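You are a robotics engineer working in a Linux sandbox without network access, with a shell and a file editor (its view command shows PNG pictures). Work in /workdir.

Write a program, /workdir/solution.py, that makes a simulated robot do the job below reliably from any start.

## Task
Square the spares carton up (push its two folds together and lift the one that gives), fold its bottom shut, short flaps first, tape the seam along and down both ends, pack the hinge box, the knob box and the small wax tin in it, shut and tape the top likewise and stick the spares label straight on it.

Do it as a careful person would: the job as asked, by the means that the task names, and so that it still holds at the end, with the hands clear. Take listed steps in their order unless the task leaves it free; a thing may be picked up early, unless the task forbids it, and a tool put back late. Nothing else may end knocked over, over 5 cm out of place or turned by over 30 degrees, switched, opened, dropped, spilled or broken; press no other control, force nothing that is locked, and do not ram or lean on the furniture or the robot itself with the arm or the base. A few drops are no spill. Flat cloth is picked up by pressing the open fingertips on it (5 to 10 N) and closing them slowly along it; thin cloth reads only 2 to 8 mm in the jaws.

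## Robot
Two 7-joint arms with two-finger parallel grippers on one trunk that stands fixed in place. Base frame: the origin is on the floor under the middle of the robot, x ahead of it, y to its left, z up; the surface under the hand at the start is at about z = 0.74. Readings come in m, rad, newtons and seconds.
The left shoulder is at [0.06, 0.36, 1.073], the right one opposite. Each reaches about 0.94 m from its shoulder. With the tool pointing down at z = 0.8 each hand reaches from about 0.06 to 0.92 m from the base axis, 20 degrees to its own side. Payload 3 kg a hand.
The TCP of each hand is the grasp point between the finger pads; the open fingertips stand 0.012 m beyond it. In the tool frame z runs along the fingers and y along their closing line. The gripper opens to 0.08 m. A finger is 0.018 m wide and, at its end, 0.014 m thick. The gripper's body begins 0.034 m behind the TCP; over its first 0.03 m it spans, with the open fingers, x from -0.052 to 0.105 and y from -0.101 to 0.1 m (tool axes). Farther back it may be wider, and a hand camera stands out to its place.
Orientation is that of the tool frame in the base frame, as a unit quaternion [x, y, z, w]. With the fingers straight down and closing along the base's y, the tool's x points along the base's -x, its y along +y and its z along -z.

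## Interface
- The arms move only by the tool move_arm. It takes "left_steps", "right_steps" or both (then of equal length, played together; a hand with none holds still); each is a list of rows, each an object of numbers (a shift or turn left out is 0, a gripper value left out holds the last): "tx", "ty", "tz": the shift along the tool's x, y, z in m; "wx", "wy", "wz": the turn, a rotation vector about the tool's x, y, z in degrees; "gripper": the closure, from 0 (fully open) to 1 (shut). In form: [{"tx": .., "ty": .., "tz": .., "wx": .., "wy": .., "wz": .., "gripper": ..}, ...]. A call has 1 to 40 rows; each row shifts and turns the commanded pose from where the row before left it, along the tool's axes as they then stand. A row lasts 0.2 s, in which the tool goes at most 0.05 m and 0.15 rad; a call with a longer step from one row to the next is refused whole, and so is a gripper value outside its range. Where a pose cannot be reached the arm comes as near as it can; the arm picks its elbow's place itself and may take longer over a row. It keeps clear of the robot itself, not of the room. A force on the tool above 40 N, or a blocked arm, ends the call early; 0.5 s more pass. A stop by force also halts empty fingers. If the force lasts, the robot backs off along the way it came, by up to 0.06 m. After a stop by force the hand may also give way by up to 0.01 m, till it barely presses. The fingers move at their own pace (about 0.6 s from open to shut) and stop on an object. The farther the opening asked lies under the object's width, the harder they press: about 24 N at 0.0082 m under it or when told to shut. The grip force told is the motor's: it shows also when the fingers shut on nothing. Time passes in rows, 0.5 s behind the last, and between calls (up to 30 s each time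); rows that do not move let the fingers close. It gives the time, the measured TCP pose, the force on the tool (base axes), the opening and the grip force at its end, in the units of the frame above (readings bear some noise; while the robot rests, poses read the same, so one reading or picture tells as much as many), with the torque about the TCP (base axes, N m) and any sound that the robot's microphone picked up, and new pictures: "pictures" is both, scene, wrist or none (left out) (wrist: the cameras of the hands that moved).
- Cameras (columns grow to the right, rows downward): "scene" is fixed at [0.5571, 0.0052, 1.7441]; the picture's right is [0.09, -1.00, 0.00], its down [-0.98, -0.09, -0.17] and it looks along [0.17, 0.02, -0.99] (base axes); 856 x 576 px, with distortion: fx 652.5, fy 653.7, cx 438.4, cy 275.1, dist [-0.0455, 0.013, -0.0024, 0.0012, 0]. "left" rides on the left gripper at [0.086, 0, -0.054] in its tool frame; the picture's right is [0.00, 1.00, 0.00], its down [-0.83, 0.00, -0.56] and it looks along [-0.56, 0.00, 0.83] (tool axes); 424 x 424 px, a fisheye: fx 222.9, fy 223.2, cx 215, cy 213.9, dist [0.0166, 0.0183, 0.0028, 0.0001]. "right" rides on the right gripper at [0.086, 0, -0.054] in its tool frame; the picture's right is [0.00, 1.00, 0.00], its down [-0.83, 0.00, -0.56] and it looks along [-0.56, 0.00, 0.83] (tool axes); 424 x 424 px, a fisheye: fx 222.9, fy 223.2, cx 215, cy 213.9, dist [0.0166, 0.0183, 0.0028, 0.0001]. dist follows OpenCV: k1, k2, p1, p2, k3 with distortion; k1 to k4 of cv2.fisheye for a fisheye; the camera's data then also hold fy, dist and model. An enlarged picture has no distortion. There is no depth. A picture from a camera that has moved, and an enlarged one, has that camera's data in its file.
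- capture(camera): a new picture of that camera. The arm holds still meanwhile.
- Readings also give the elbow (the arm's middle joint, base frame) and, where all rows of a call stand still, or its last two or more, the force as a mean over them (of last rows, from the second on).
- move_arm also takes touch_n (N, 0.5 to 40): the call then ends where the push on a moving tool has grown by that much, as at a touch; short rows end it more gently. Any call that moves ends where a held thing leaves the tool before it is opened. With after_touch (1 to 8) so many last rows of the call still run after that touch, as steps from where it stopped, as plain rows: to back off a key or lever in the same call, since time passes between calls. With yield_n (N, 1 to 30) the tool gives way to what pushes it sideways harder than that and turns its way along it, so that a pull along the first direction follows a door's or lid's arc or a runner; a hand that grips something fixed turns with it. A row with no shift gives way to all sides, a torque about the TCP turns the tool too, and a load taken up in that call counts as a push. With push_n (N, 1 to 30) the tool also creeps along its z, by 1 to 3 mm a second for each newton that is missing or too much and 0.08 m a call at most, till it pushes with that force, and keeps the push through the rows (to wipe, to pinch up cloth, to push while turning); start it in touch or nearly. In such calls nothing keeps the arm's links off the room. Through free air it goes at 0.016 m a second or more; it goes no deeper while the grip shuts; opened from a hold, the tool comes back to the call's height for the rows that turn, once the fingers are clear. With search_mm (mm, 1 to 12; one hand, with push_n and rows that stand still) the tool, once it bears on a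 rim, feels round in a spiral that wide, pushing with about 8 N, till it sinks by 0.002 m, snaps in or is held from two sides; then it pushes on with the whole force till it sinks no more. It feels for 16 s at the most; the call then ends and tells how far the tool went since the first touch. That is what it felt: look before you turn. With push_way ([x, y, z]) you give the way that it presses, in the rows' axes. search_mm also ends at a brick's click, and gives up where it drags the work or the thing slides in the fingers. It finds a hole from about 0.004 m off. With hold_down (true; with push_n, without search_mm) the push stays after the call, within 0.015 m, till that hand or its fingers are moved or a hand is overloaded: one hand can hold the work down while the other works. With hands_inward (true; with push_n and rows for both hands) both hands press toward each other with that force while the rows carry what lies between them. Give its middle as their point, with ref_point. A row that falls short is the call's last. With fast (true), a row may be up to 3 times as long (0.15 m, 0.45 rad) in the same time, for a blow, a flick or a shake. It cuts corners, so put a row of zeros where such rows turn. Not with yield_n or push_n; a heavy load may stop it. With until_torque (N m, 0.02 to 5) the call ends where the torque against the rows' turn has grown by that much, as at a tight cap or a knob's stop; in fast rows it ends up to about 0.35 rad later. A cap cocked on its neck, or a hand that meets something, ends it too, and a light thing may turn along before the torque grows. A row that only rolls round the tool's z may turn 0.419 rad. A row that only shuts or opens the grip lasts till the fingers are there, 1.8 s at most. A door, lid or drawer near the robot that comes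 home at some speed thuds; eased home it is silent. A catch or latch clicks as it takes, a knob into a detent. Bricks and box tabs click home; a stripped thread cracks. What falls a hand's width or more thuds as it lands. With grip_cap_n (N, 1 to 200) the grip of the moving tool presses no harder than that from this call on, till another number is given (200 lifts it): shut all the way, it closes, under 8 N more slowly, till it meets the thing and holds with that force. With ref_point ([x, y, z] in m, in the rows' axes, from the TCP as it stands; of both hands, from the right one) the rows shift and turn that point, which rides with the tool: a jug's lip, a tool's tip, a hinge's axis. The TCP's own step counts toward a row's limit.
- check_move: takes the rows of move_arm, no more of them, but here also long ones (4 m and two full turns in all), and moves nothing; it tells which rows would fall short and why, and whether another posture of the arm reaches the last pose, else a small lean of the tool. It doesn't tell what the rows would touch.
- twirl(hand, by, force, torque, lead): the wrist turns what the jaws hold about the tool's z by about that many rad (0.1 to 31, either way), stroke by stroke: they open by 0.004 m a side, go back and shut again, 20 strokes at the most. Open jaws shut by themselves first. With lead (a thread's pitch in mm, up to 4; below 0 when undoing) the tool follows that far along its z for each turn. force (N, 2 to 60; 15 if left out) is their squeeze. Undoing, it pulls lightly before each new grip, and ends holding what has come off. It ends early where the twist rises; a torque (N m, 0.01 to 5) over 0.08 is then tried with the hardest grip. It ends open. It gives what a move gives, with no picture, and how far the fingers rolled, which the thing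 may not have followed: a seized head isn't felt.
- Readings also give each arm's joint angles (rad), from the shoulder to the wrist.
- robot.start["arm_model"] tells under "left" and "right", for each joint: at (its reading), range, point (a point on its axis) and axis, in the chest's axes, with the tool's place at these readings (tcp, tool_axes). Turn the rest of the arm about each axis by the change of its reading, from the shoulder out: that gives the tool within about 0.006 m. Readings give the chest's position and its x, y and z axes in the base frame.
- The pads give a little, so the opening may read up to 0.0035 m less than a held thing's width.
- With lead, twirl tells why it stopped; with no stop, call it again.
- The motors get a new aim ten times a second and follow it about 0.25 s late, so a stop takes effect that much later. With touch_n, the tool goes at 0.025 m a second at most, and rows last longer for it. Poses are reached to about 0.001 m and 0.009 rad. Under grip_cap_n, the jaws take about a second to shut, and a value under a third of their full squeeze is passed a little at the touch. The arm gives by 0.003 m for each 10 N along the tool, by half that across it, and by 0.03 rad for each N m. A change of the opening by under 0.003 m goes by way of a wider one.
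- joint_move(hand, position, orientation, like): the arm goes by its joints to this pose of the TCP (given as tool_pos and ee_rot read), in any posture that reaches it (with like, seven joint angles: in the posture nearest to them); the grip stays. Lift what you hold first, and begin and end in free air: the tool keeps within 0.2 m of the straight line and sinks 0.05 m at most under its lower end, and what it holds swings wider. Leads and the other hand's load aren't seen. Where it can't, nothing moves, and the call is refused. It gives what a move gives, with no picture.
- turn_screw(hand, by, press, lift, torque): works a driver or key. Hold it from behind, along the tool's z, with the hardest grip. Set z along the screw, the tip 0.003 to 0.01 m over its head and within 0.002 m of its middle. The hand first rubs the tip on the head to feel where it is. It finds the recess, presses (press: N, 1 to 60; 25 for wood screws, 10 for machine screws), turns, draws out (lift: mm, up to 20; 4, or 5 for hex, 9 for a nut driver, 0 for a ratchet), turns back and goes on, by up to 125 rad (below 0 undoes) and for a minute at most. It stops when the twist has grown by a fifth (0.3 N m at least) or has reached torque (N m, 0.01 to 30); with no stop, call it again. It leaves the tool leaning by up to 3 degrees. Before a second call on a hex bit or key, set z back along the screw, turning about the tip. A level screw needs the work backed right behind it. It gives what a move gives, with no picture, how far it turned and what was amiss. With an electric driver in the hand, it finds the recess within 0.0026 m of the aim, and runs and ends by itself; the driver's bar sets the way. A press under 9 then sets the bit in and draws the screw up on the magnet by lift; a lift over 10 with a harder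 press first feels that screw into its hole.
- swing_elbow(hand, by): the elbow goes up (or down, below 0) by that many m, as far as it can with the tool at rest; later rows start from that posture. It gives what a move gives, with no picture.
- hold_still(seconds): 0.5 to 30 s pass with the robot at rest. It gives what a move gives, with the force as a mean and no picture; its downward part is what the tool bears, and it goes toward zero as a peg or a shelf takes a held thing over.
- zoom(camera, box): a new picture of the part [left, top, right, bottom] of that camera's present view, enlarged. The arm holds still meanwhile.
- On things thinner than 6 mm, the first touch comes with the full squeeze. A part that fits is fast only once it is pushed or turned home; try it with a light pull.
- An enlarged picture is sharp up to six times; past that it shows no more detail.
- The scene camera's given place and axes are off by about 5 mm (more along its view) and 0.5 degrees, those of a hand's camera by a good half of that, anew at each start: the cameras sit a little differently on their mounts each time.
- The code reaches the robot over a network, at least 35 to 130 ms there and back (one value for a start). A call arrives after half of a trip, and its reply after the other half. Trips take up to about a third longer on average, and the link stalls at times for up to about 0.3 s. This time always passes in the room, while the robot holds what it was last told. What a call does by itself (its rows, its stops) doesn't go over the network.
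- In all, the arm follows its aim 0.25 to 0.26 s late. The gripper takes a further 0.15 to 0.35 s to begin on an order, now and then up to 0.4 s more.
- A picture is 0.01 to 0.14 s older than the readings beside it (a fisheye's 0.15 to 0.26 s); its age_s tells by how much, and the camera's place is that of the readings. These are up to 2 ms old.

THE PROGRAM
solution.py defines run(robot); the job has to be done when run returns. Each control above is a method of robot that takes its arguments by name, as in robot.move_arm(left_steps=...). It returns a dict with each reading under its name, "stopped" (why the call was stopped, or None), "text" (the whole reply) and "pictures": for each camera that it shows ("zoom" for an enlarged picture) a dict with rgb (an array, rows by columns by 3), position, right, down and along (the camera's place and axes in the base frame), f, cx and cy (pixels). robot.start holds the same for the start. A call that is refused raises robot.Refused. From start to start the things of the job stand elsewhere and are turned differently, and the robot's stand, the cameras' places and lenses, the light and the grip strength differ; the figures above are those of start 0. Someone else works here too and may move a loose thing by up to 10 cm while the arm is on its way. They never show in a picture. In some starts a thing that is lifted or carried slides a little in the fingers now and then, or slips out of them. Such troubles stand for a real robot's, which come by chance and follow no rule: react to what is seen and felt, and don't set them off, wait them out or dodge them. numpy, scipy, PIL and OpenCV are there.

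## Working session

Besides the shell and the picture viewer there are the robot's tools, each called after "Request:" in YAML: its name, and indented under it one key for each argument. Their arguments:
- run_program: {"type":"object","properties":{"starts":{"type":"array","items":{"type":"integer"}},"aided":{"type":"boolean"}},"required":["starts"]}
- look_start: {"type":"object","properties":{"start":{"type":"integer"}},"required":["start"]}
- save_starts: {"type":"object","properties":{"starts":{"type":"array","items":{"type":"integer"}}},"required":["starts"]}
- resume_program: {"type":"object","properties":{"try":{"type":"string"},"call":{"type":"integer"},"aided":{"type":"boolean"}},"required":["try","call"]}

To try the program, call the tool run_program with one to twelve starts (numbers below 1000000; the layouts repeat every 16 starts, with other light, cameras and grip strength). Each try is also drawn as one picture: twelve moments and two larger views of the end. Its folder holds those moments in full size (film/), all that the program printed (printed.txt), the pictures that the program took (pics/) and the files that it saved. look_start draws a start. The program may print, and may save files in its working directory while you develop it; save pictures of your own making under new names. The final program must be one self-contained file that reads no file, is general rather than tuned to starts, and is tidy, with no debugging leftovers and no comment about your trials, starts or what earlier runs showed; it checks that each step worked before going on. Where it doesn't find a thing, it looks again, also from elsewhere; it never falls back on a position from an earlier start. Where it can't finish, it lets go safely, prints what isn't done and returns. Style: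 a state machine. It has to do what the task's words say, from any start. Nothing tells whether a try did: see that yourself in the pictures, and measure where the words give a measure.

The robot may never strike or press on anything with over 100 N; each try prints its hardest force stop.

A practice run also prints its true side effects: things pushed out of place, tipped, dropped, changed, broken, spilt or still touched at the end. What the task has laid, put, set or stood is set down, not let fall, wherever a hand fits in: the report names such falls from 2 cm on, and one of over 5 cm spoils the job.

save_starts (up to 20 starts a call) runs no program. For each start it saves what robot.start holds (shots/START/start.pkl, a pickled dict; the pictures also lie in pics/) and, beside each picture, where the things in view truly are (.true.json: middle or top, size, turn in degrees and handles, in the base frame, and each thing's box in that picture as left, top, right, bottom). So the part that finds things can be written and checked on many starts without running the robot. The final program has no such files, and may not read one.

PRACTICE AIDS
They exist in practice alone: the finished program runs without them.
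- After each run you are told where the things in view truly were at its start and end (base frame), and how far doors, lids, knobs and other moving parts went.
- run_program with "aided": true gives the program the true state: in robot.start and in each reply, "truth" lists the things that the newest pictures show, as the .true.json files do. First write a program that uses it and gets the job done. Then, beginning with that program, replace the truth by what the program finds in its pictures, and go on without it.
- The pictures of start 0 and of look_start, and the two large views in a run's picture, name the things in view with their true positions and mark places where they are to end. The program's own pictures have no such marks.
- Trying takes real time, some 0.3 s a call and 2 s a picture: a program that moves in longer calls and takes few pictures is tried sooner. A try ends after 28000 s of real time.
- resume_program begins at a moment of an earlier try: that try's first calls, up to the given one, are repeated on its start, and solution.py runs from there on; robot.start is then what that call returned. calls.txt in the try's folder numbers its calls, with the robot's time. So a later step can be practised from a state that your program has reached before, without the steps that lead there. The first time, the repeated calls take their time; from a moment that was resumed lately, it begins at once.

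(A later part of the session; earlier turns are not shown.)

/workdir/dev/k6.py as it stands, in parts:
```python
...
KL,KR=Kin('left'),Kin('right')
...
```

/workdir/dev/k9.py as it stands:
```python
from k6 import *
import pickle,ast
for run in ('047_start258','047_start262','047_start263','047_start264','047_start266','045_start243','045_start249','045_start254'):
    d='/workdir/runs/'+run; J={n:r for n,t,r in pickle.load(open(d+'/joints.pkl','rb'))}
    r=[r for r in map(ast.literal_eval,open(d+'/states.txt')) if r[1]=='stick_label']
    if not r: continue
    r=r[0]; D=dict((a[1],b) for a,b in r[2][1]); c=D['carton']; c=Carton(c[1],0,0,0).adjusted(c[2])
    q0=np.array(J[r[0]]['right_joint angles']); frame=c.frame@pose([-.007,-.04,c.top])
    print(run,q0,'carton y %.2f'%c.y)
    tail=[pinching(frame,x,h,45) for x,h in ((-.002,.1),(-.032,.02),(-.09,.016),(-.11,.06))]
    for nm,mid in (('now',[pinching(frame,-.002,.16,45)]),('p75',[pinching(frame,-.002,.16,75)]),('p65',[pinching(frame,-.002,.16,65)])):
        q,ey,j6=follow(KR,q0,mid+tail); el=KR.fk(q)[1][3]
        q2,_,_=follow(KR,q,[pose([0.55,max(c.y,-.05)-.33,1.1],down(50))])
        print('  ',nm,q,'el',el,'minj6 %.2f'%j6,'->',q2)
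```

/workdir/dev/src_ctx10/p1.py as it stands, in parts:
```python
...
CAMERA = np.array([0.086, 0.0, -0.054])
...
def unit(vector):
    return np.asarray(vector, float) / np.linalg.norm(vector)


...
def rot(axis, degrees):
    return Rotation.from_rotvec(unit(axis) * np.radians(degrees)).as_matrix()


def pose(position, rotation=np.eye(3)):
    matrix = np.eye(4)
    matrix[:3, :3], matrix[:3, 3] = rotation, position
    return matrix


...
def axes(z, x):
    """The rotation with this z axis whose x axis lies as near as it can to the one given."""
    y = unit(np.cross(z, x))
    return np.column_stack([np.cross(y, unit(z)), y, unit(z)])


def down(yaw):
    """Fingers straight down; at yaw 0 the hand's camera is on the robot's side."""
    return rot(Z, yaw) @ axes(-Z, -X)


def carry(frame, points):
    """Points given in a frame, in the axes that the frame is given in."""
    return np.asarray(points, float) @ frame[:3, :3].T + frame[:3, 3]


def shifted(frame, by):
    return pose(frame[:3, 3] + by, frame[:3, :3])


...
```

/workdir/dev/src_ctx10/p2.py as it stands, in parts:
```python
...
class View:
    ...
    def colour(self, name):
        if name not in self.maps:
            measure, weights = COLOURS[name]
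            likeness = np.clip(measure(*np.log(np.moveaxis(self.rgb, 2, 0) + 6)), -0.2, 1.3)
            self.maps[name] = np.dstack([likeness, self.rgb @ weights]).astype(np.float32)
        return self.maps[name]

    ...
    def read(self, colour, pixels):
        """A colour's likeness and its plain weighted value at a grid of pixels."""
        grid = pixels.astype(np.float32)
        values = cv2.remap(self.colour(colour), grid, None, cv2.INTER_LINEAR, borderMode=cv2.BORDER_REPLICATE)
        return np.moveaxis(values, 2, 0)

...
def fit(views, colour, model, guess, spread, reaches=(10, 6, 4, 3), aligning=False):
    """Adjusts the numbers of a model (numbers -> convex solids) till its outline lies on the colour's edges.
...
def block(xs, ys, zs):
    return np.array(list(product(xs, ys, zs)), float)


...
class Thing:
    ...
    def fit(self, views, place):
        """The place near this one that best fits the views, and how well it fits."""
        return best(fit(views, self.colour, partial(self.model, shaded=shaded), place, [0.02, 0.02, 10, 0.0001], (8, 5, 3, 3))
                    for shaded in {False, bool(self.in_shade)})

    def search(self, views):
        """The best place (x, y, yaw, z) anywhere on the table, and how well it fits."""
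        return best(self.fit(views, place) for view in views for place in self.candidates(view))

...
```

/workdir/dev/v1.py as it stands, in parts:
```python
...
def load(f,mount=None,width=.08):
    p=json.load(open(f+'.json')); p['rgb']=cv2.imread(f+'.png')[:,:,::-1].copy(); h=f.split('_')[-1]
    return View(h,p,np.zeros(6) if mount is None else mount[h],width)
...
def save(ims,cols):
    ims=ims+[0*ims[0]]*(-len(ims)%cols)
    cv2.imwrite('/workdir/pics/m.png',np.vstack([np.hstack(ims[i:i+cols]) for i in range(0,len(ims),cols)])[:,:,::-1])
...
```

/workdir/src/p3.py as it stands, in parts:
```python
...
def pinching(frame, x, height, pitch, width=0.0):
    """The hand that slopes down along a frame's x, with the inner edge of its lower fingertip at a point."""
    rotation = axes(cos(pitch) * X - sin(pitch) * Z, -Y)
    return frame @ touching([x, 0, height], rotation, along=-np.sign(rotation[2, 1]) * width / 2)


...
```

```bash
cd /workdir/dev; python3 - <<'E'
s=open('k9.py').read()
s=s.replace("(('now',[pinching(frame,-.002,.16,45)]),('p75',[pinching(frame,-.002,.16,75)]),('p65',[pinching(frame,-.002,.16,65)]))","(('p85',[pinching(frame,-.002,.16,85)]),('v',[pose(KR.fk(q0)[0][:3,3],pinching(frame,0,0,85)[:3,:3]),pinching(frame,-.002,.16,80),pinching(frame,-.002,.14,45)]),('v2',[pinching(shifted(frame,[0.06,-.2,0]),-.002,.16,89),pinching(frame,-.002,.16,70),pinching(frame,-.002,.14,45)]))")
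open('k9.py','w').write(s)
E
python3 k9.py | cut -c1-100
```

```text
047_start258 [ 0.22  0.24 -0.04  2.16 -0.5   0.27 -0.85] carton y 0.04
   p85 [ 0.94  0.33 -0.17  2.17 -1.33  0.59  0.55] el [ 0.18 -0.22  1.35] minj6 0.30 -> [ 0.64 -0.2 
   v [ 0.87  0.32 -0.09  2.16 -1.35  0.61  0.55] el [ 0.18 -0.23  1.35] minj6 0.30 -> [ 0.56 -0.19 -
   v2 [ 0.86  0.32 -0.09  2.16 -1.35  0.62  0.55] el [ 0.18 -0.23  1.35] minj6 0.31 -> [ 0.55 -0.19 
047_start262 [-0.03  0.54  0.03  1.7   0.31  0.41 -2.09] carton y 0.01
   p85 [ 1.66  0.45 -1.12  2.29 -1.69  0.06  0.78] el [ 0.12 -0.18  1.34] minj6 0.00 -> [ 1.4  -0.56
   v [ 1.24  0.26 -0.66  2.31 -1.74  0.27  0.7 ] el [ 0.15 -0.24  1.36] minj6 0.10 -> [ 1.11 -0.34 -
   v2 [ 1.14  0.24 -0.55  2.31 -1.75  0.3   0.69] el [ 0.16 -0.25  1.36] minj6 0.15 -> [ 1.   -0.3  
047_start263 [-0.02  0.34  0.07  2.    0.55  0.38 -2.5 ] carton y 0.02
   p85 [ 1.71  0.48 -1.14  2.3  -1.49  0.08  0.65] el [ 0.11 -0.17  1.34] minj6 0.00 -> [ 1.42 -0.54
   v [ 1.38  0.3  -0.76  2.3  -1.62  0.27  0.66] el [ 0.14 -0.22  1.36] minj6 0.10 -> [ 1.21 -0.37 -
   v2 [ 1.24  0.27 -0.62  2.3  -1.64  0.31  0.66] el [ 0.15 -0.23  1.36] minj6 0.16 -> [ 1.09 -0.31 
047_start264 [ 0.03  0.43 -0.06  1.9  -0.    0.3  -1.51] carton y -0.05
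   p85 [ 0.92  0.15 -0.4   2.41 -1.9   0.33  0.76] el [ 0.16 -0.28  1.37] minj6 0.16 -> [ 0.87 -0.3 
   v [ 0.71  0.14 -0.19  2.41 -1.9   0.35  0.75] el [ 0.16 -0.29  1.37] minj6 0.22 -> [ 0.65 -0.24 -
   v2 [ 0.69  0.14 -0.18  2.41 -1.9   0.36  0.74] el [ 0.16 -0.29  1.37] minj6 0.22 -> [ 0.64 -0.24 
047_start266 [ 0.    0.24 -0.13  2.14  0.71  0.37 -2.62] carton y -0.05
   p85 [ 1.31  0.2  -0.81  2.39 -1.91  0.25  0.82] el [ 0.15 -0.26  1.37] minj6 0.00 -> [ 1.23 -0.51
   v [ 1.11  0.17 -0.6   2.4  -1.9   0.29  0.79] el [ 0.16 -0.27  1.37] minj6 0.10 -> [ 1.07 -0.38 -
   v2 [ 1.07  0.16 -0.57  2.4  -1.9   0.3   0.78] el [ 0.16 -0.28  1.37] minj6 0.11 -> [ 1.03 -0.36 
045_start243 [-0.07  0.27  0.02  2.15  0.11  0.2  -1.73] carton y -0.05
   p85 [ 0.88  0.16 -0.36  2.4  -1.88  0.33  0.75] el [ 0.16 -0.28  1.37] minj6 0.18 -> [ 0.82 -0.28
   v [ 0.7   0.15 -0.18  2.4  -1.88  0.36  0.73] el [ 0.17 -0.29  1.37] minj6 0.23 -> [ 0.63 -0.24 -
   v2 [ 0.7   0.15 -0.18  2.4  -1.88  0.36  0.73] el [ 0.17 -0.29  1.37] minj6 0.23 -> [ 0.63 -0.24 
045_start249 [-0.05  0.28  0.12  2.13 -0.3   0.22 -1.23] carton y -0.00
   p85 [ 0.71  0.2  -0.1   2.34 -1.75  0.41  0.66] el [ 0.17 -0.27  1.37] minj6 0.24 -> [ 0.56 -0.22
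   v [ 0.59  0.19  0.03  2.34 -1.75  0.43  0.66] el [ 0.18 -0.28  1.37] minj6 0.26 -> [ 0.44 -0.2  -
   v2 [ 0.58  0.19  0.04  2.34 -1.75  0.43  0.66] el [ 0.18 -0.28  1.37] minj6 0.26 -> [ 0.43 -0.2  
045_start254 [ 0.35  0.6  -0.13  1.55 -0.48  0.67 -0.43] carton y 0.04
   p85 [ 0.92  0.25 -0.25  2.28 -1.64  0.4   0.62] el [ 0.17 -0.25  1.36] minj6 0.29 -> [ 0.71 -0.21
   v [ 0.76  0.24 -0.09  2.28 -1.66  0.44  0.61] el [ 0.18 -0.26  1.36] minj6 0.34 -> [ 0.55 -0.2  -
   v2 [ 0.78  0.24 -0.1   2.28 -1.66  0.43  0.62] el [ 0.18 -0.26  1.36] minj6 0.34 -> [ 0.57 -0.2  
```

```bash
cd /workdir/dev; cat v1.py | head -40; cat v5.py | head -30; ls ../runs/049_start258/pics/*right.png | tail -9;  ls ../runs/049_start228/pics/*right.png | tail -9
```

```text
import sys,json,glob,time
exec(open('/workdir/src/p1.py').read()+open('/workdir/src/p2.py').read())
np.set_printoptions(precision=1,suppress=True,linewidth=170)
def load(f,mount=None,width=.08):
    p=json.load(open(f+'.json')); p['rgb']=cv2.imread(f+'.png')[:,:,::-1].copy(); h=f.split('_')[-1]
    return View(h,p,np.zeros(6) if mount is None else mount[h],width)
def err(p,t,per=360): return np.r_[(p[:2]-t[:2])*1000,wrap(p[2]-t[2],per)]
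def draw(v,colour,solids,reach=3,s=2,crop=None):
    im=cv2.resize(v.picture['rgb'],None,fx=s,fy=s,interpolation=cv2.INTER_CUBIC); f,g,sh=v.outline(solids); c=np.concatenate(solids)
    px=v.pixels(c[f]+sh*(c[g]-c[f]))
    for p in px: cv2.circle(im,tuple(np.int32((p+.5)*s)),1,(255,0,255),-1)
    for p in v.match(colour,solids,reach).edges: cv2.circle(im,tuple(np.int32((p+.5)*s)),1,(0,255,0),-1)
    if crop:
        m=np.int32(np.clip((px.min(0)+px.max(0))/2*s-crop/2,0,424*s-crop)); im=im[m[1]:m[1]+crop,m[0]:m[0]+crop]
    return im
def save(ims,cols):
    ims=ims+[0*ims[0]]*(-len(ims)%cols)
    cv2.imwrite('/workdir/pics/m.png',np.vstack([np.hstack(ims[i:i+cols]) for i in range(0,len(ims),cols)])[:,:,::-1])
if __name__=='__main__':
  for d in sorted(glob.glob('/workdir/runs/028*')):
    T=json.load(open(d+'/truth.json')); M={h:np.zeros(6) for h in SIDE}
    V={k:[load(f'{d}/pics/{k:03d}_{h}',M) for h in SIDE] for k in (2,5,8,10,13)}
    i=T['spares carton inside']; c=np.array(i['top'])+rot(Z,i['yaw']+90)@[.045,-.08,0]; ft=np.array([c[0],c[1],i['yaw']+90])
    t0=time.time(); p,s=FLAT.search(V[2]); print(d[-8:],'flat',err(p,ft),'%.2f %.1fs'%(s,time.time()-t0),end=' ')
    n,s=fit(V[2]+V[5]+V[8],'card',FLAT.model,[*p,*[0]*12],[.02,.02,5]+([.002]*3+[.004]*3)*2,(6,4,3,3),True)
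    print('cal',err(n,ft),'%.2f'%s,n[3:]*1000)
    for h,m in zip(SIDE,n[3:].reshape(2,6)): M[h][:]=m
    for th,nm,per,more in ((HINGES,'hinge box',180,[(13,0)]),(KNOBS,'knob box',180,[(10,0)]),(TIN,'small wax tin',1e-9,[]),(GUN,'red tape gun',360,[(10,1)]),(LABEL,'spares label',360,[(13,1)])):
        t=np.array([*T[nm]['centre'][:2],T[nm]['yaw']]); t0=time.time(); p,s=th.search(V[2]); o=f'   {nm[:5]} {err(p,t,per)} {s:.2f} {time.time()-t0:.1f}s'
        for k,j in more: q,s=th.fit([V[k][j]],p); o+=f' near {err(q,t,per)} {s:.2f}'
        print(o)
from v1 import *
import re,ast,pickle,os
def shots(run):
    """{call: (views, truth)} of a run"""
    d=f'/workdir/runs/{run}'; rows=[ast.literal_eval(l) for l in open(d+'/states.txt')]
    M=dict(dict((a[1],b) for a,b in rows[-1][2][1])['mounts'][1] and [(a[1],np.array(b[1])) for a,b in dict((a[1],b) for a,b in rows[-1][2][1])['mounts'][1]])
    calls=[(int(m[1]),dict(zip(re.findall(r' ([LR])\[',l),map(float,re.findall(r' w(-?[\d.]+)',l))))) for l in open(d+'/log.txt') if (m:=re.match(r'  (\d+) t\d+ rest:\d+<views',l))]
    fs=sorted({os.path.basename(f)[:-4] for f in glob.glob(d+'/pics/*.png')},key=lambda f:(int(f.split('_')[0]),f)); ks=sorted({int(f.split('_')[0]) for f in fs})[1:]
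    T=dict(pickle.load(open(d+'/truth.pkl','rb'))) if os.path.exists(d+'/truth.pkl') else {}
    return {n:([load(f'{d}/pics/{f}',M,w[f.split('_')[1][0].upper()]/1000) for f in fs if int(f.split('_')[0])==k and 'scene' not in f and f.split('_')[1][0].upper() in w],{t['name'].replace('spares carton ',''):t for t in T.get(n,[])}) for (n,w),k in zip(calls,ks)}
../runs/049_start258/pics/127_right.png
../runs/049_start258/pics/137_right.png
../runs/049_start258/pics/148_right.png
../runs/049_start258/pics/152_right.png
../runs/049_start258/pics/157_right.png
../runs/049_start258/pics/159_right.png
../runs/049_start258/pics/161_right.png
../runs/049_start258/pics/163_right.png
../runs/049_start258/pics/165_right.png
../runs/049_start228/pics/147_right.png
../runs/049_start228/pics/158_right.png
../runs/049_start228/pics/162_right.png
../runs/049_start228/pics/166_right.png
../runs/049_start228/pics/171_right.png
../runs/049_start228/pics/173_right.png
../runs/049_start228/pics/175_right.png
../runs/049_start228/pics/177_right.png
../runs/049_start228/pics/180_right.png
```

```bash
cd /workdir/dev; cat > v11.py <<'E'
from v1 import *
import ast,re
def mounts(run):
    rows=[ast.literal_eval(l) for l in open(f'/workdir/runs/{run}/states.txt')]
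    return {a[1]:np.array(b[1]) for a,b in dict((a[1],b) for a,b in rows[-1][2][1])['mounts'][1]}
CAM_AXES=np.column_stack([[0,1,0],unit([-.83,0,-.56]),unit([-.56,0,.83])])
def hand_of(v):
    R=v.axes@np.linalg.inv(CAM_AXES); return pose(v.position-R@CAMERA,R)
def cases():
    for run,k in (('048_start228',6),('048_start256',6),('048_start258',6),('049_start228',8),('049_start263',8),('049_start264',8),('049_start258',7)):
        M=mounts(run); fs=sorted(glob.glob(f'/workdir/runs/{run}/pics/*right.png'))[-k:]
        for f in fs: yield run,f[-13:-10],load(f[:-4],M,.022)
if __name__=='__main__':
  ims=[]
  for run,n,v in cases():
    H=hand_of(v); o=[]
    lk=v.colour('red')[...,0]
    P=[]
    for row in (10,50,100,150,200,240):
        r=lk[row-2:row+3].mean(0); c=np.where(r>.5)[0]; c=c[(c>100)&(c<330)]
        o.append((c.min(),c.max(),round(float(np.median(r[c])),1)) if len(c) else None)
    print(run[:3],run[-3:],n,[x and int(x[1]-x[0]) for x in o],[x and x[2] for x in o])
    if len(ims)<1 or ims[-1][0]!=run: ims.append((run,v))
  save([np.hstack([v.picture['rgb'][:300,80:350],np.dstack([np.uint8(np.clip(v.colour('red')[:300,80:350,0]*170+40,0,255))]*3)]) for r,v in ims[1:]],2)
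E
python3 v11.py | awk 'NR%2==1'; cat ../runs/049_start258/pics/148_right.json | head -c 700
```

```text
048 228 018 [121, 116, 110, 102, 91, 78] [1.1, 1.0, 0.8, 1.0, 0.9, 0.9]
048 228 026 [122, 119, 112, 103, 91, 79] [1.0, 1.0, 1.0, 1.1, 1.0, 0.8]
048 228 031 [124, 122, 116, 106, 93, 77] [1.1, 1.1, 1.0, 0.9, 0.7, 0.6]
048 256 018 [125, 121, 113, 101, 92, 78] [0.9, 0.9, 0.8, 0.9, 0.9, 0.9]
048 256 026 [127, 124, 116, 107, 95, 81] [1.1, 1.2, 1.2, 1.2, 1.2, 1.2]
048 256 031 [128, 125, 118, 109, 96, 80] [1.2, 1.1, 1.1, 0.9, 0.8, 0.7]
048 258 018 [114, 111, 105, 98, 86, 75] [0.8, 0.8, 0.8, 0.9, 0.8, 1.0]
048 258 026 [116, 113, 107, 99, 88, 78] [1.1, 1.1, 1.2, 1.2, 1.2, 1.1]
048 258 031 [126, 123, 117, 107, 93, 76] [1.1, 1.0, 1.0, 0.8, 0.7, 0.6]
049 228 158 [122, 119, 113, 103, 90, 75] [1.1, 1.1, 1.0, 0.9, 0.7, 0.6]
049 228 166 [122, 119, 113, 104, 90, 77] [1.1, 1.1, 1.0, 0.8, 0.7, 0.6]
049 228 173 [121, 119, 113, 103, 89, 74] [1.1, 1.1, 1.0, 0.8, 0.7, 0.6]
049 228 177 [121, 118, 113, 103, 89, 74] [1.1, 1.1, 1.0, 0.8, 0.7, 0.6]
049 263 137 [133, 129, 123, 114, 99, 85] [1.2, 1.2, 1.1, 1.0, 0.8, 0.7]
049 263 146 [133, 130, 123, 113, 100, 86] [1.2, 1.2, 1.1, 0.9, 0.8, 0.8]
049 263 153 [132, 129, 123, 114, 99, 86] [1.2, 1.1, 1.0, 1.0, 0.8, 0.7]
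049 263 157 [132, 129, 123, 114, 100, 85] [1.2, 1.1, 1.0, 0.9, 0.8, 0.7]
049 264 150 [111, 109, 104, 95, 83, 69] [1.1, 1.1, 1.0, 0.9, 0.8, 0.7]
049 264 159 [112, 110, 103, 96, 84, 71] [1.1, 1.1, 1.0, 0.9, 0.8, 0.7]
049 264 166 [112, 109, 103, 94, 83, 71] [1.1, 1.1, 1.0, 0.9, 0.8, 0.7]
049 264 170 [112, 109, 103, 95, 84, 71] [1.1, 1.1, 1.0, 0.9, 0.8, 0.7]
049 258 148 [146, 140, 131, 119, 101, 79] [1.1, 1.0, 0.9, 0.8, 0.7, 0.6]
049 258 157 [145, 140, 132, 119, 100, 79] [1.1, 1.0, 0.9, 0.8, 0.7, 0.6]
049 258 161 [144, 140, 131, 120, 101, 78] [1.1, 1.0, 0.9, 0.7, 0.6, 0.6]
049 258 165 [145, 139, 131, 118, 100, 77] [1.1, 1.0, 0.9, 0.8, 0.6, 0.6]
{"position": [0.7656, 0.0203, 1.142], "right": [0.9849, 0.0293, 0.1703], "down": [0.1574, -0.5589, -0.8142], "along": [0.0713, 0.8288, -0.5551], "f": 222.9, "cx": 215.0, "cy": 213.9, "fy": 223.2, "dist": [0.0166, 0.0183, 0.0028, 0.0001], "model": "fisheye", "age_s": 0.177}
```

View /workdir/pics/m.png

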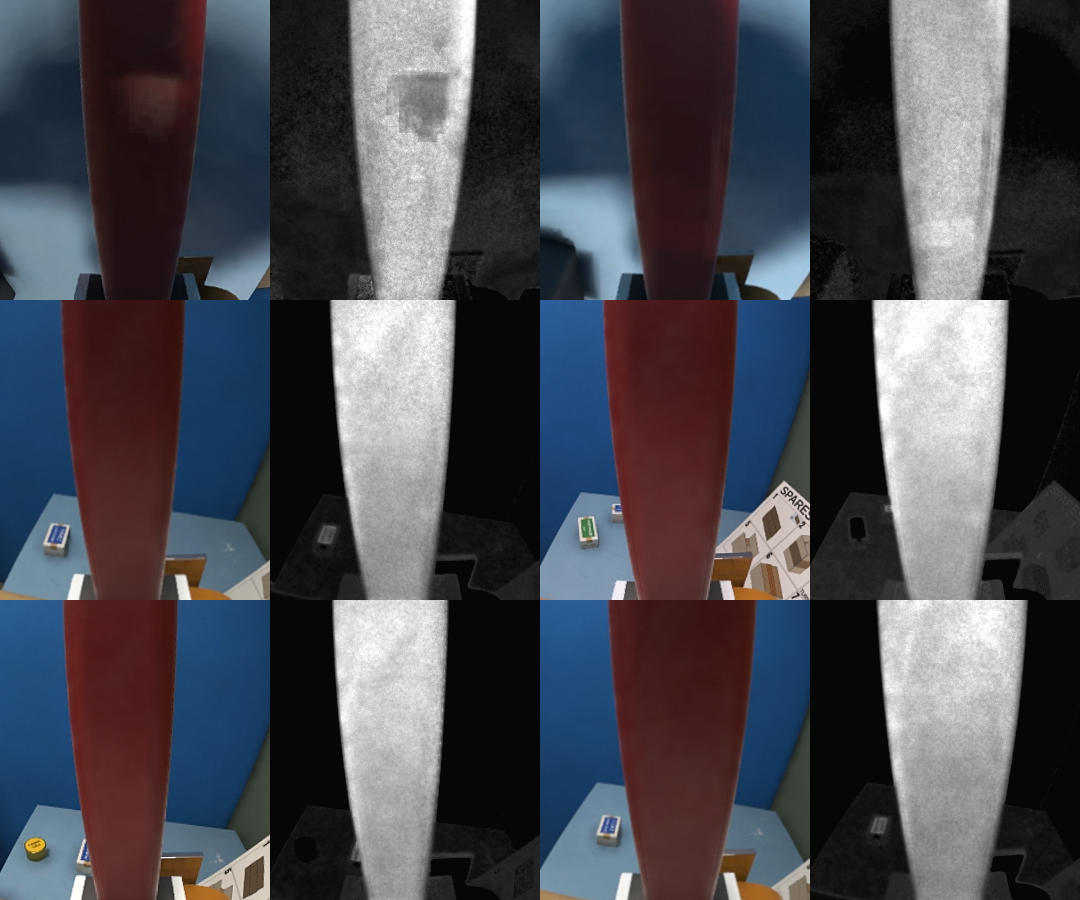

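```bash
cd /workdir/dev; cat > v12.py <<'E'
from v11 import *
import pickle
GUN_GRASP = pose([-0.036, -0.016, 0.029], down(0))
def held(H,n): return H@pose([0,n[2],n[1]],rot(Y,n[0])@rot(Z,n[3]))@np.linalg.inv(GUN_GRASP)
W=float(sys.argv[1]); TH=float(sys.argv[2])
HB=block((-0.16,-0.02),(-0.016-W/2,-0.016+W/2),(0.029-TH/2,0.029+TH/2))
tr={}
for run,n,v in cases():
    if run not in tr:
        P=[l for l in open(f'/workdir/runs/{run}/log.txt') if l.startswith('  P') and 'plan' not in l and 'grip' not in l]
        tr[run]=iter(P); k=0
    l=next(tr[run],''); k+=1
    H=hand_of(v)
    nums,s=fit([v],'red',lambda n:[carry(held(H,n),HB)],[0,0,0,0],[8,.004,.003,2],(24,16,10,6,4,3))
    r=carry(np.linalg.inv(H@np.linalg.inv(GUN_GRASP))@held(H,nums),[.141,-.05,.029])
    if k in (1,3,5): print(run[:3],run[-3:],n,nums*[1,1000,1000,1],'%.2f'%s,'roller',(r-[.141,-.05,.029])*1000,'mount',v.mount[:3]*1000,l[4:62].strip())
E
python3 v12.py .022 .024
```

```text
048 228 018 [-0.2  1.4 -1.9  0.1] 0.24 roller [-0.1 -2.2 -0.7] mount [-0.5  0.5 -0.1] lifted t32 w21.9 (array([-0.6,  1.3, 29.8]), 81.0, 0, [0.7
048 228 026 [ 0.1  2.2 -1.9  0.1] 0.37 roller [-0.1 -2.2 -2.3] mount [-0.5  0.5 -0.1] over t42 w21.9 (array([-1.2,  1.1, 29.5]), 0.0, 0, [1.002,
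048 228 031 [-0.1  1.1 -1.9  0.1] 0.38 roller [-0.1 -2.3 -0.9] mount [-0.5  0.5 -0.1] 80 t51 w21.9 (array([-0.5,  1.2, 29.8]), -1.0, 90, [0.95,
048 256 018 [0.6 2.5 0.4 0.1] 0.30 roller [-0.1 -0.  -4.5] mount [ 0.7  0.2 -0.8] lifted t33 w21.9 (array([-0.6,  1.4, 27.7]), 93.0, 1, [0.7
048 256 026 [0.8 2.6 0.5 0.1] 0.45 roller [-0.1  0.2 -5. ] mount [ 0.7  0.2 -0.8] over t43 w21.9 (array([-0.5,  1.2, 27.1]), 0.0, 1, [0.997,
048 256 031 [1.1 2.2 0.5 0.2] 0.40 roller [-0.1  0.  -5.6] mount [ 0.7  0.2 -0.8] 80 t52 w21.9 (array([-0.5,  1.7, 26.9]), 6.0, 91, [0.949,
048 258 018 [-0.3  3.7  0.1 -0.1] 0.39 roller [ 0.   0.4 -2.9] mount [ 1.  -0.2 -0.5] lifted t33 w21.8 (array([-1.4,  1.6, 27.7]), 96.0, 0, [0.7
048 258 026 [-0.6  3.8  0.1 -0. ] 0.48 roller [ 0.   0.2 -1.9] mount [ 1.  -0.2 -0.5] over t44 w21.8 (array([-1.8,  1.1, 27.8]), 0.0, 1, [0.998,
048 258 031 [ 1.5  3.   0.2 -0.1] 0.38 roller [-0.   0.3 -7.7] mount [ 1.  -0.2 -0.5] 80 t53 w21.8 (array([-1.4,  1.8, 26.5]), 9.0, 91, [0.95, 1
049 228 158 [ 0.1  2.3 -1.7  0.1] 0.39 roller [-0.  -1.9 -2.6] mount [-0.5  0.6 -0.1] true y 3.6 droop -0.2 nominal [142.043   0.214 -46.969] f[
049 228 166 [ 0.1  2.2 -1.8 -0.3] 0.40 roller [ 0.2 -0.9 -2.5] mount [-0.5  0.6 -0.1] true y -17.4 droop -0.3 nominal [123.662 -20.723 -31.26 ]
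049 228 173 [ 0.1  2.1 -1.8 -0.4] 0.39 roller [ 0.2 -0.4 -2.3] mount [-0.5  0.6 -0.1] true y -14.6 droop 0.0 nominal [123.402 -18.072 -20.064] f
049 263 137 [ 0.4  1.4  0.4 -0. ] 0.38 roller [-0.   0.4 -2.6] mount [-1.   0.9 -2.5] true y 0.9 droop 0.0 nominal [139.837   0.085 -47.364] f[-
049 263 146 [ 0.4  1.3  0.4 -0.1] 0.39 roller [ 0.1  0.7 -2.4] mount [-1.   0.9 -2.5] true y -1.0 droop -0.7 nominal [126.943  -2.1   -29.874] f
049 263 153 [ 0.4  1.4  0.4 -0.1] 0.40 roller [ 0.1  0.8 -2.6] mount [-1.   0.9 -2.5] true y -0.8 droop -0.2 nominal [126.905  -1.771 -30.983] f
049 264 150 [ 0.4  3.2 -1.5  0.1] 0.41 roller [-0.1 -1.9 -4.5] mount [-1.4 -0.3  3.5] true y -2.6 droop 0.2 nominal [140.485   0.365 -45.947] f[
049 264 159 [ 0.4  3.1 -1.5  0. ] 0.42 roller [-0.  -1.6 -4.5] mount [-1.4 -0.3  3.5] true y -0.9 droop 0.2 nominal [124.843   1.8   -28.176] f[
049 264 166 [ 0.5  3.2 -1.6 -0.3] 0.42 roller [ 0.1 -0.8 -4.6] mount [-1.4 -0.3  3.5] true y -1.8 droop -0.2 nominal [123.051   1.084 -30.082] f
049 258 148 [ 4.2  2.   0.3 -0.1] 0.30 roller [ -0.4   0.7 -15. ] mount [ 0.9 -0.2 -0.8] true y 21.0 droop 4.4 nominal [139.242  -0.091 -47.655] f[
049 258 157 [ 4.   1.9  0.3 -0.8] 0.31 roller [  0.    2.7 -14.4] mount [ 0.9 -0.2 -0.8] true y 11.8 droop 3.4 nominal [124.748  -7.14  -30.771] f[
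049 258 161 [ 4.   1.9  0.3 -0.9] 0.32 roller [  0.1   3.  -14.2] mount [ 0.9 -0.2 -0.8] true y 11.8 droop 3.4 nominal [124.509  -6.469  -9.776] f[
```

```bash
cd /workdir; python3 - <<'E'
import glob,re,numpy as np
o=[];p=[];t=[]
for f in glob.glob('runs/04[579]*/log.txt'):
    L=open(f).read().splitlines()
    for i,l in enumerate(L):
        if 'TOUCH' in l and 'set_down' in l:
            z=float(re.search(r'[LR]\[([^\]]*)\]',l)[1].split()[2]); z0=float(re.search(r'[LR]\[([^\]]*)\]',L[i-1])[1].split()[2]); o.append(round((z-z0+.025)*1000))
        if 'TOUCH' in l and ' pack:' in l: p.append(float(re.search(r'[LR]\[([^\]]*)\]',l)[1].split()[2]))
        if 'TOUCH' in l and ' turn_over:' in l: t.append(float(re.search(r'[LR]\[([^\]]*)\]',l)[1].split()[2]))
print(sorted(o)); print(sorted(p)); print(sorted(t))
E
```

```text
[-3, -2, -2, -2, -2, -1, -1, -1, -1, -1, -1, -1, -1, -1, -1, -1, 0, 0, 0, 0, 0, 0, 0, 0, 0, 0, 0, 0, 0, 0, 0, 0, 0, 0, 0, 0, 0, 0, 0, 0, 0, 0, 0, 1, 1, 1, 1, 1, 1, 1, 1, 1, 1, 1, 1, 1, 1, 1, 1, 1, 1, 1, 1, 1, 1, 2, 2, 2, 2, 2, 2, 3, 3, 25]
[0.776, 0.78, 0.78, 0.785, 0.786, 0.786, 0.786, 0.786, 0.787, 0.787, 0.788, 0.788, 0.79, 0.79, 0.791, 0.804, 0.808, 0.808, 0.809, 0.809, 0.81]
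[0.818, 0.818, 0.819, 0.819, 0.819, 0.82, 0.82, 0.821, 0.821, 0.822, 0.822]
```

```bash
cd /workdir; wc -l src/*.py; cat src/p1.py
```

```text
  257 src/p1.py
  318 src/p2.py
  960 src/p3.py
 1535 total
"""Erects, tapes, packs, shuts and labels the spares carton.

The file has four parts: poses, the arms, sight (outlines of simple solids are fitted to the pictures of
the two hand cameras) and the job itself, a state machine. Lengths are in metres and angles in degrees.
"""
from collections import Counter
from contextlib import suppress
from dataclasses import dataclass, replace
from functools import partial
from itertools import product

import cv2
import numpy as np
from scipy.spatial.transform import Rotation

X, Y, Z = np.eye(3)
SIDE = {"left": 1, "right": -1}
TABLE = 0.74

# The hand, in its tool frame.
OPEN = 0.08
FINGERTIP = 0.012
FINGER_HALF_WIDTH = 0.009
FINGER_THICKNESS = 0.014
CAMERA = np.array([0.086, 0.0, -0.054])
GIVE = 0.0005  # metres by which the arm gives way for each newton


class Setback(Exception):
    """A step did not turn out as it should."""


# ---------------------------------------------------------------------------------------------- poses

def sin(degrees):
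    return np.sin(np.radians(degrees))


def cos(degrees):
    return np.cos(np.radians(degrees))


def wrap(degrees, period=360):
    return (degrees + period / 2) % period - period / 2


def unit(vector):
    return np.asarray(vector, float) / np.linalg.norm(vector)


def heading(vector):
    return np.degrees(np.arctan2(vector[1], vector[0]))


def rot(axis, degrees):
    return Rotation.from_rotvec(unit(axis) * np.radians(degrees)).as_matrix()


def pose(position, rotation=np.eye(3)):
    matrix = np.eye(4)
    matrix[:3, :3], matrix[:3, 3] = rotation, position
    return matrix


def standing(x, y, yaw, z=TABLE):
    """The frame of a thing that stands level."""
    return pose([x, y, z], rot(Z, yaw))


def axes(z, x):
    """The rotation with this z axis whose x axis lies as near as it can to the one given."""
    y = unit(np.cross(z, x))
    return np.column_stack([np.cross(y, unit(z)), y, unit(z)])


def down(yaw):
    """Fingers straight down; at yaw 0 the hand's camera is on the robot's side."""
    return rot(Z, yaw) @ axes(-Z, -X)


def carry(frame, points):
    """Points given in a frame, in the axes that the frame is given in."""
    return np.asarray(points, float) @ frame[:3, :3].T + frame[:3, 3]


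def shifted(frame, by):
    return pose(frame[:3, 3] + by, frame[:3, :3])


def raised(frame, by):
    return shifted(frame, by * Z)


def backed(frame, by):
    """A hand pose drawn back along the fingers."""
    return shifted(frame, -by * frame[:3, 2])


def touching(point, rotation, across=0.0, along=0.0):
    """The hand pose that puts a spot on the fingers' ends (its tool x and y) at a point."""
    return pose(np.asarray(point) - rotation @ [across, along, FINGERTIP], rotation)


def between(start, end):
    """Shift and rotation vector (rad) from one pose to another, in the first one's axes."""
    step = np.linalg.inv(start) @ end
    return step[:3, 3], Rotation.from_matrix(step[:3, :3]).as_rotvec()


def blend(start, end, share):
    shift, turn = between(start, end)
    return start @ pose(share * shift, Rotation.from_rotvec(share * turn).as_matrix())


# ----------------------------------------------------------------------------------------------- arms

class Arms:
    """Moves the hands through poses given in the base frame and keeps the newest readings."""

    def __init__(self, robot):
        self.robot = robot
        self.reply = robot.start
        self.aim = {hand: self.at(hand) for hand in SIDE}
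        self.load = {hand: 0.0 for hand in SIDE}
        self.sounds = ""

    def at(self, hand):
        return pose(self.reply[f"{hand}_tool_pos"], Rotation.from_quat(self.reply[f"{hand}_ee_rot"]).as_matrix())

    def force(self, hand):
        """What pushes on the hand, apart from the weight of its load."""
        return np.array(self.reply[f"{hand}_ft_force"]) + self.load[hand] * Z

    def width(self, hand):
        return self.reply[f"{hand}_grip_width"]

    def shoulder(self, hand):
        return np.array(self.reply["chest position"]) + [0.06, 0.36 * SIDE[hand], 0]

    def wrist(self, hand, target):
        """Where the wrist is for a hand pose, from the shoulder."""
        return backed(target, 0.21)[:3, 3] - self.shoulder(hand)

    def twist(self, hand, target):
        """How far the last joint is turned for a pose with the fingers roughly down, outward being positive."""
        return wrap(SIDE[hand] * (heading(-target[:3, 0]) - heading(self.wrist(hand, target))) + 45) - 45

    def reaches(self, hand, target, spare=0.0):
        """Whether the arm is long enough for a pose and its last joint turns far enough."""
        wrist = self.wrist(hand, target)
        axial = wrist @ target[:3, 2]
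        radial = np.linalg.norm(wrist - axial * target[:3, 2])
        return np.hypot(axial, radial - 0.088) < 0.705 - spare and -200 < self.twist(hand, target) < 105

    def wound(self, hand, way):
        """A way from the hand's aim, with half-way poses where the short way round would pass the wrist's stop."""
        poses = []
        for start, end in zip([self.aim[hand], *way], way):
            first, last = (heading(self.wrist(hand, at)) + SIDE[hand] * self.twist(hand, at) for at in (start, end))
            if abs(last - first) > 150 and max(start[2, 2], end[2, 2]) < -0.45:
                poses.append(pose(blend(start, end, 0.4)[:3, 3], down((first + last) / 2)))
            poses.append(end)
        return poses

    def move(self, left=None, right=None, step=0.04, turn=0.13, width=None, **options):
        """Takes one hand or both through poses, by at most `step` m and `turn` rad a row.

        Returns whether a touch (option touch_n) ended the move. Any other stop is a setback.
        """
        ways = {hand: way for hand, way in (("left", left), ("right", right)) if way is not None}
        widths = width if isinstance(width, dict) else {hand: width for hand in ways}
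        for hand, way in ways.items():
            if np.linalg.norm(self.force(hand)) < 1.6:
                self.aim[hand] = self.at(hand)
            ways[hand] = self.wound(hand, [way] if isinstance(way, np.ndarray) else list(way))
        rows = self.rows(ways, step, turn)
        for first in range(0, len(rows), 40):
            steps = {f"{hand}_steps": [] for hand in ways}
            for row, hand in product(rows[first:first + 40], ways):
                shift, spin = between(self.aim[hand], row[hand])
                values = map(float, [*shift, *np.degrees(spin)])
                steps[f"{hand}_steps"].append(dict(zip(("tx", "ty", "tz", "wx", "wy", "wz"), values)))
                self.aim[hand] = row[hand]
            for hand in ways:
                if widths.get(hand) is not None:
                    steps[f"{hand}_steps"][0]["gripper"] = self.closure(widths[hand])
            if self.play(steps, options):
                return True
            self.check_arrival(ways)
        return False

    def rows(self, ways, step, turn):
        """Cuts the hands' ways into rows that keep in time with each other and begin and end gently."""
        legs = max(map(len, ways.values()))
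        ways = {hand: [self.aim[hand]] + way + way[-1:] * (legs - len(way)) for hand, way in ways.items()}
        lengths = [max(np.linalg.norm(part) / most + 1e-6 for way in ways.values()
                       for part, most in zip(between(way[leg], way[leg + 1]), (step, turn))) for leg in range(legs)]
        total = sum(lengths)
        pace = [0.6] + [1.0] * int(np.ceil(max(total - 1.3, 0))) + [0.5, 0.2] if total > 0.3 else [1.0]
        progress = np.interp(np.cumsum(pace) / sum(pace) * total, np.cumsum([0] + lengths), range(legs + 1))
        return [{hand: blend(way[leg], way[leg + 1], reached - leg) for hand, way in ways.items()}
                for reached in progress for leg in [min(int(reached), legs - 1)]]

    def play(self, steps, options):
        self.reply = self.robot.move_arm(**steps, **options)
        self.sounds += str(self.reply.get("heard") or "")
        stopped = self.reply["stopped"]
        if stopped:
            self.aim = {hand: self.at(hand) for hand in SIDE}
            if "touch_n" not in options or "as much as" not in stopped:
                raise Setback(f"the arm {stopped}")
        return bool(stopped)

    def check_arrival(self, hands):
        for hand in hands:
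            shift, turn = map(np.linalg.norm, between(self.at(hand), self.aim[hand]))
            shift -= 0.0008 * np.linalg.norm(self.force(hand))
            if shift > 0.006 or turn > 0.07:
                self.aim[hand] = self.at(hand)
            if shift > 0.025 or turn > 0.25:
                raise Setback(f"the {hand} hand fell short of its aim")

    @staticmethod
    def closure(width):
        return float(np.clip(1 - width / OPEN, 0, 1))

    def grip(self, hand, width, **options):
        """Sends the fingers to an opening and returns the one that they reach."""
        self.play({f"{hand}_steps": [{"gripper": self.closure(width)}]}, options)
        return self.width(hand)

    def rest(self, *hands, **options):
        """Holds still for a steady reading."""
        self.play({f"{hand}_steps": [{}, {}] for hand in hands}, options)

    def lift_elbow(self, hand):
        """Over many moves the elbow creeps out toward the side wall; in free air, this brings it back on top."""
        joints = list(self.reply[f"{hand}_joint angles"])
        if abs(joints[2]) > 0.25:
            joints[0], joints[2] = joints[0] + joints[2] * np.cos(joints[1]), 0.0
            self.reply = self.robot.joint_move(hand=hand, position=list(self.reply[f"{hand}_tool_pos"]),
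                                               orientation=list(self.reply[f"{hand}_ee_rot"]), like=joints)
            self.aim[hand] = self.at(hand)

    def push(self, hand, direction, newtons, seconds=1.5, **options):
        """Creeps along a direction till the hand bears on something with this force."""
        way = [float(part) for part in self.aim[hand][:3, :3].T @ direction]
        self.play({f"{hand}_steps": [{}] * round(seconds / 0.2)}, dict(options, push_n=newtons, push_way=way))
        self.aim[hand] = shifted(self.at(hand), GIVE * newtons * direction)


def gaze(target, yaw, tilt, distance):
    """The hand pose whose camera has `target` in the middle of what the fingers leave free."""
    rotation = rot(Z, yaw) @ rot(Y, -tilt) @ down(0)
    return pose(np.asarray(target) - rotation @ (CAMERA + distance * np.array([-sin(14), 0, cos(14)])), rotation)
```

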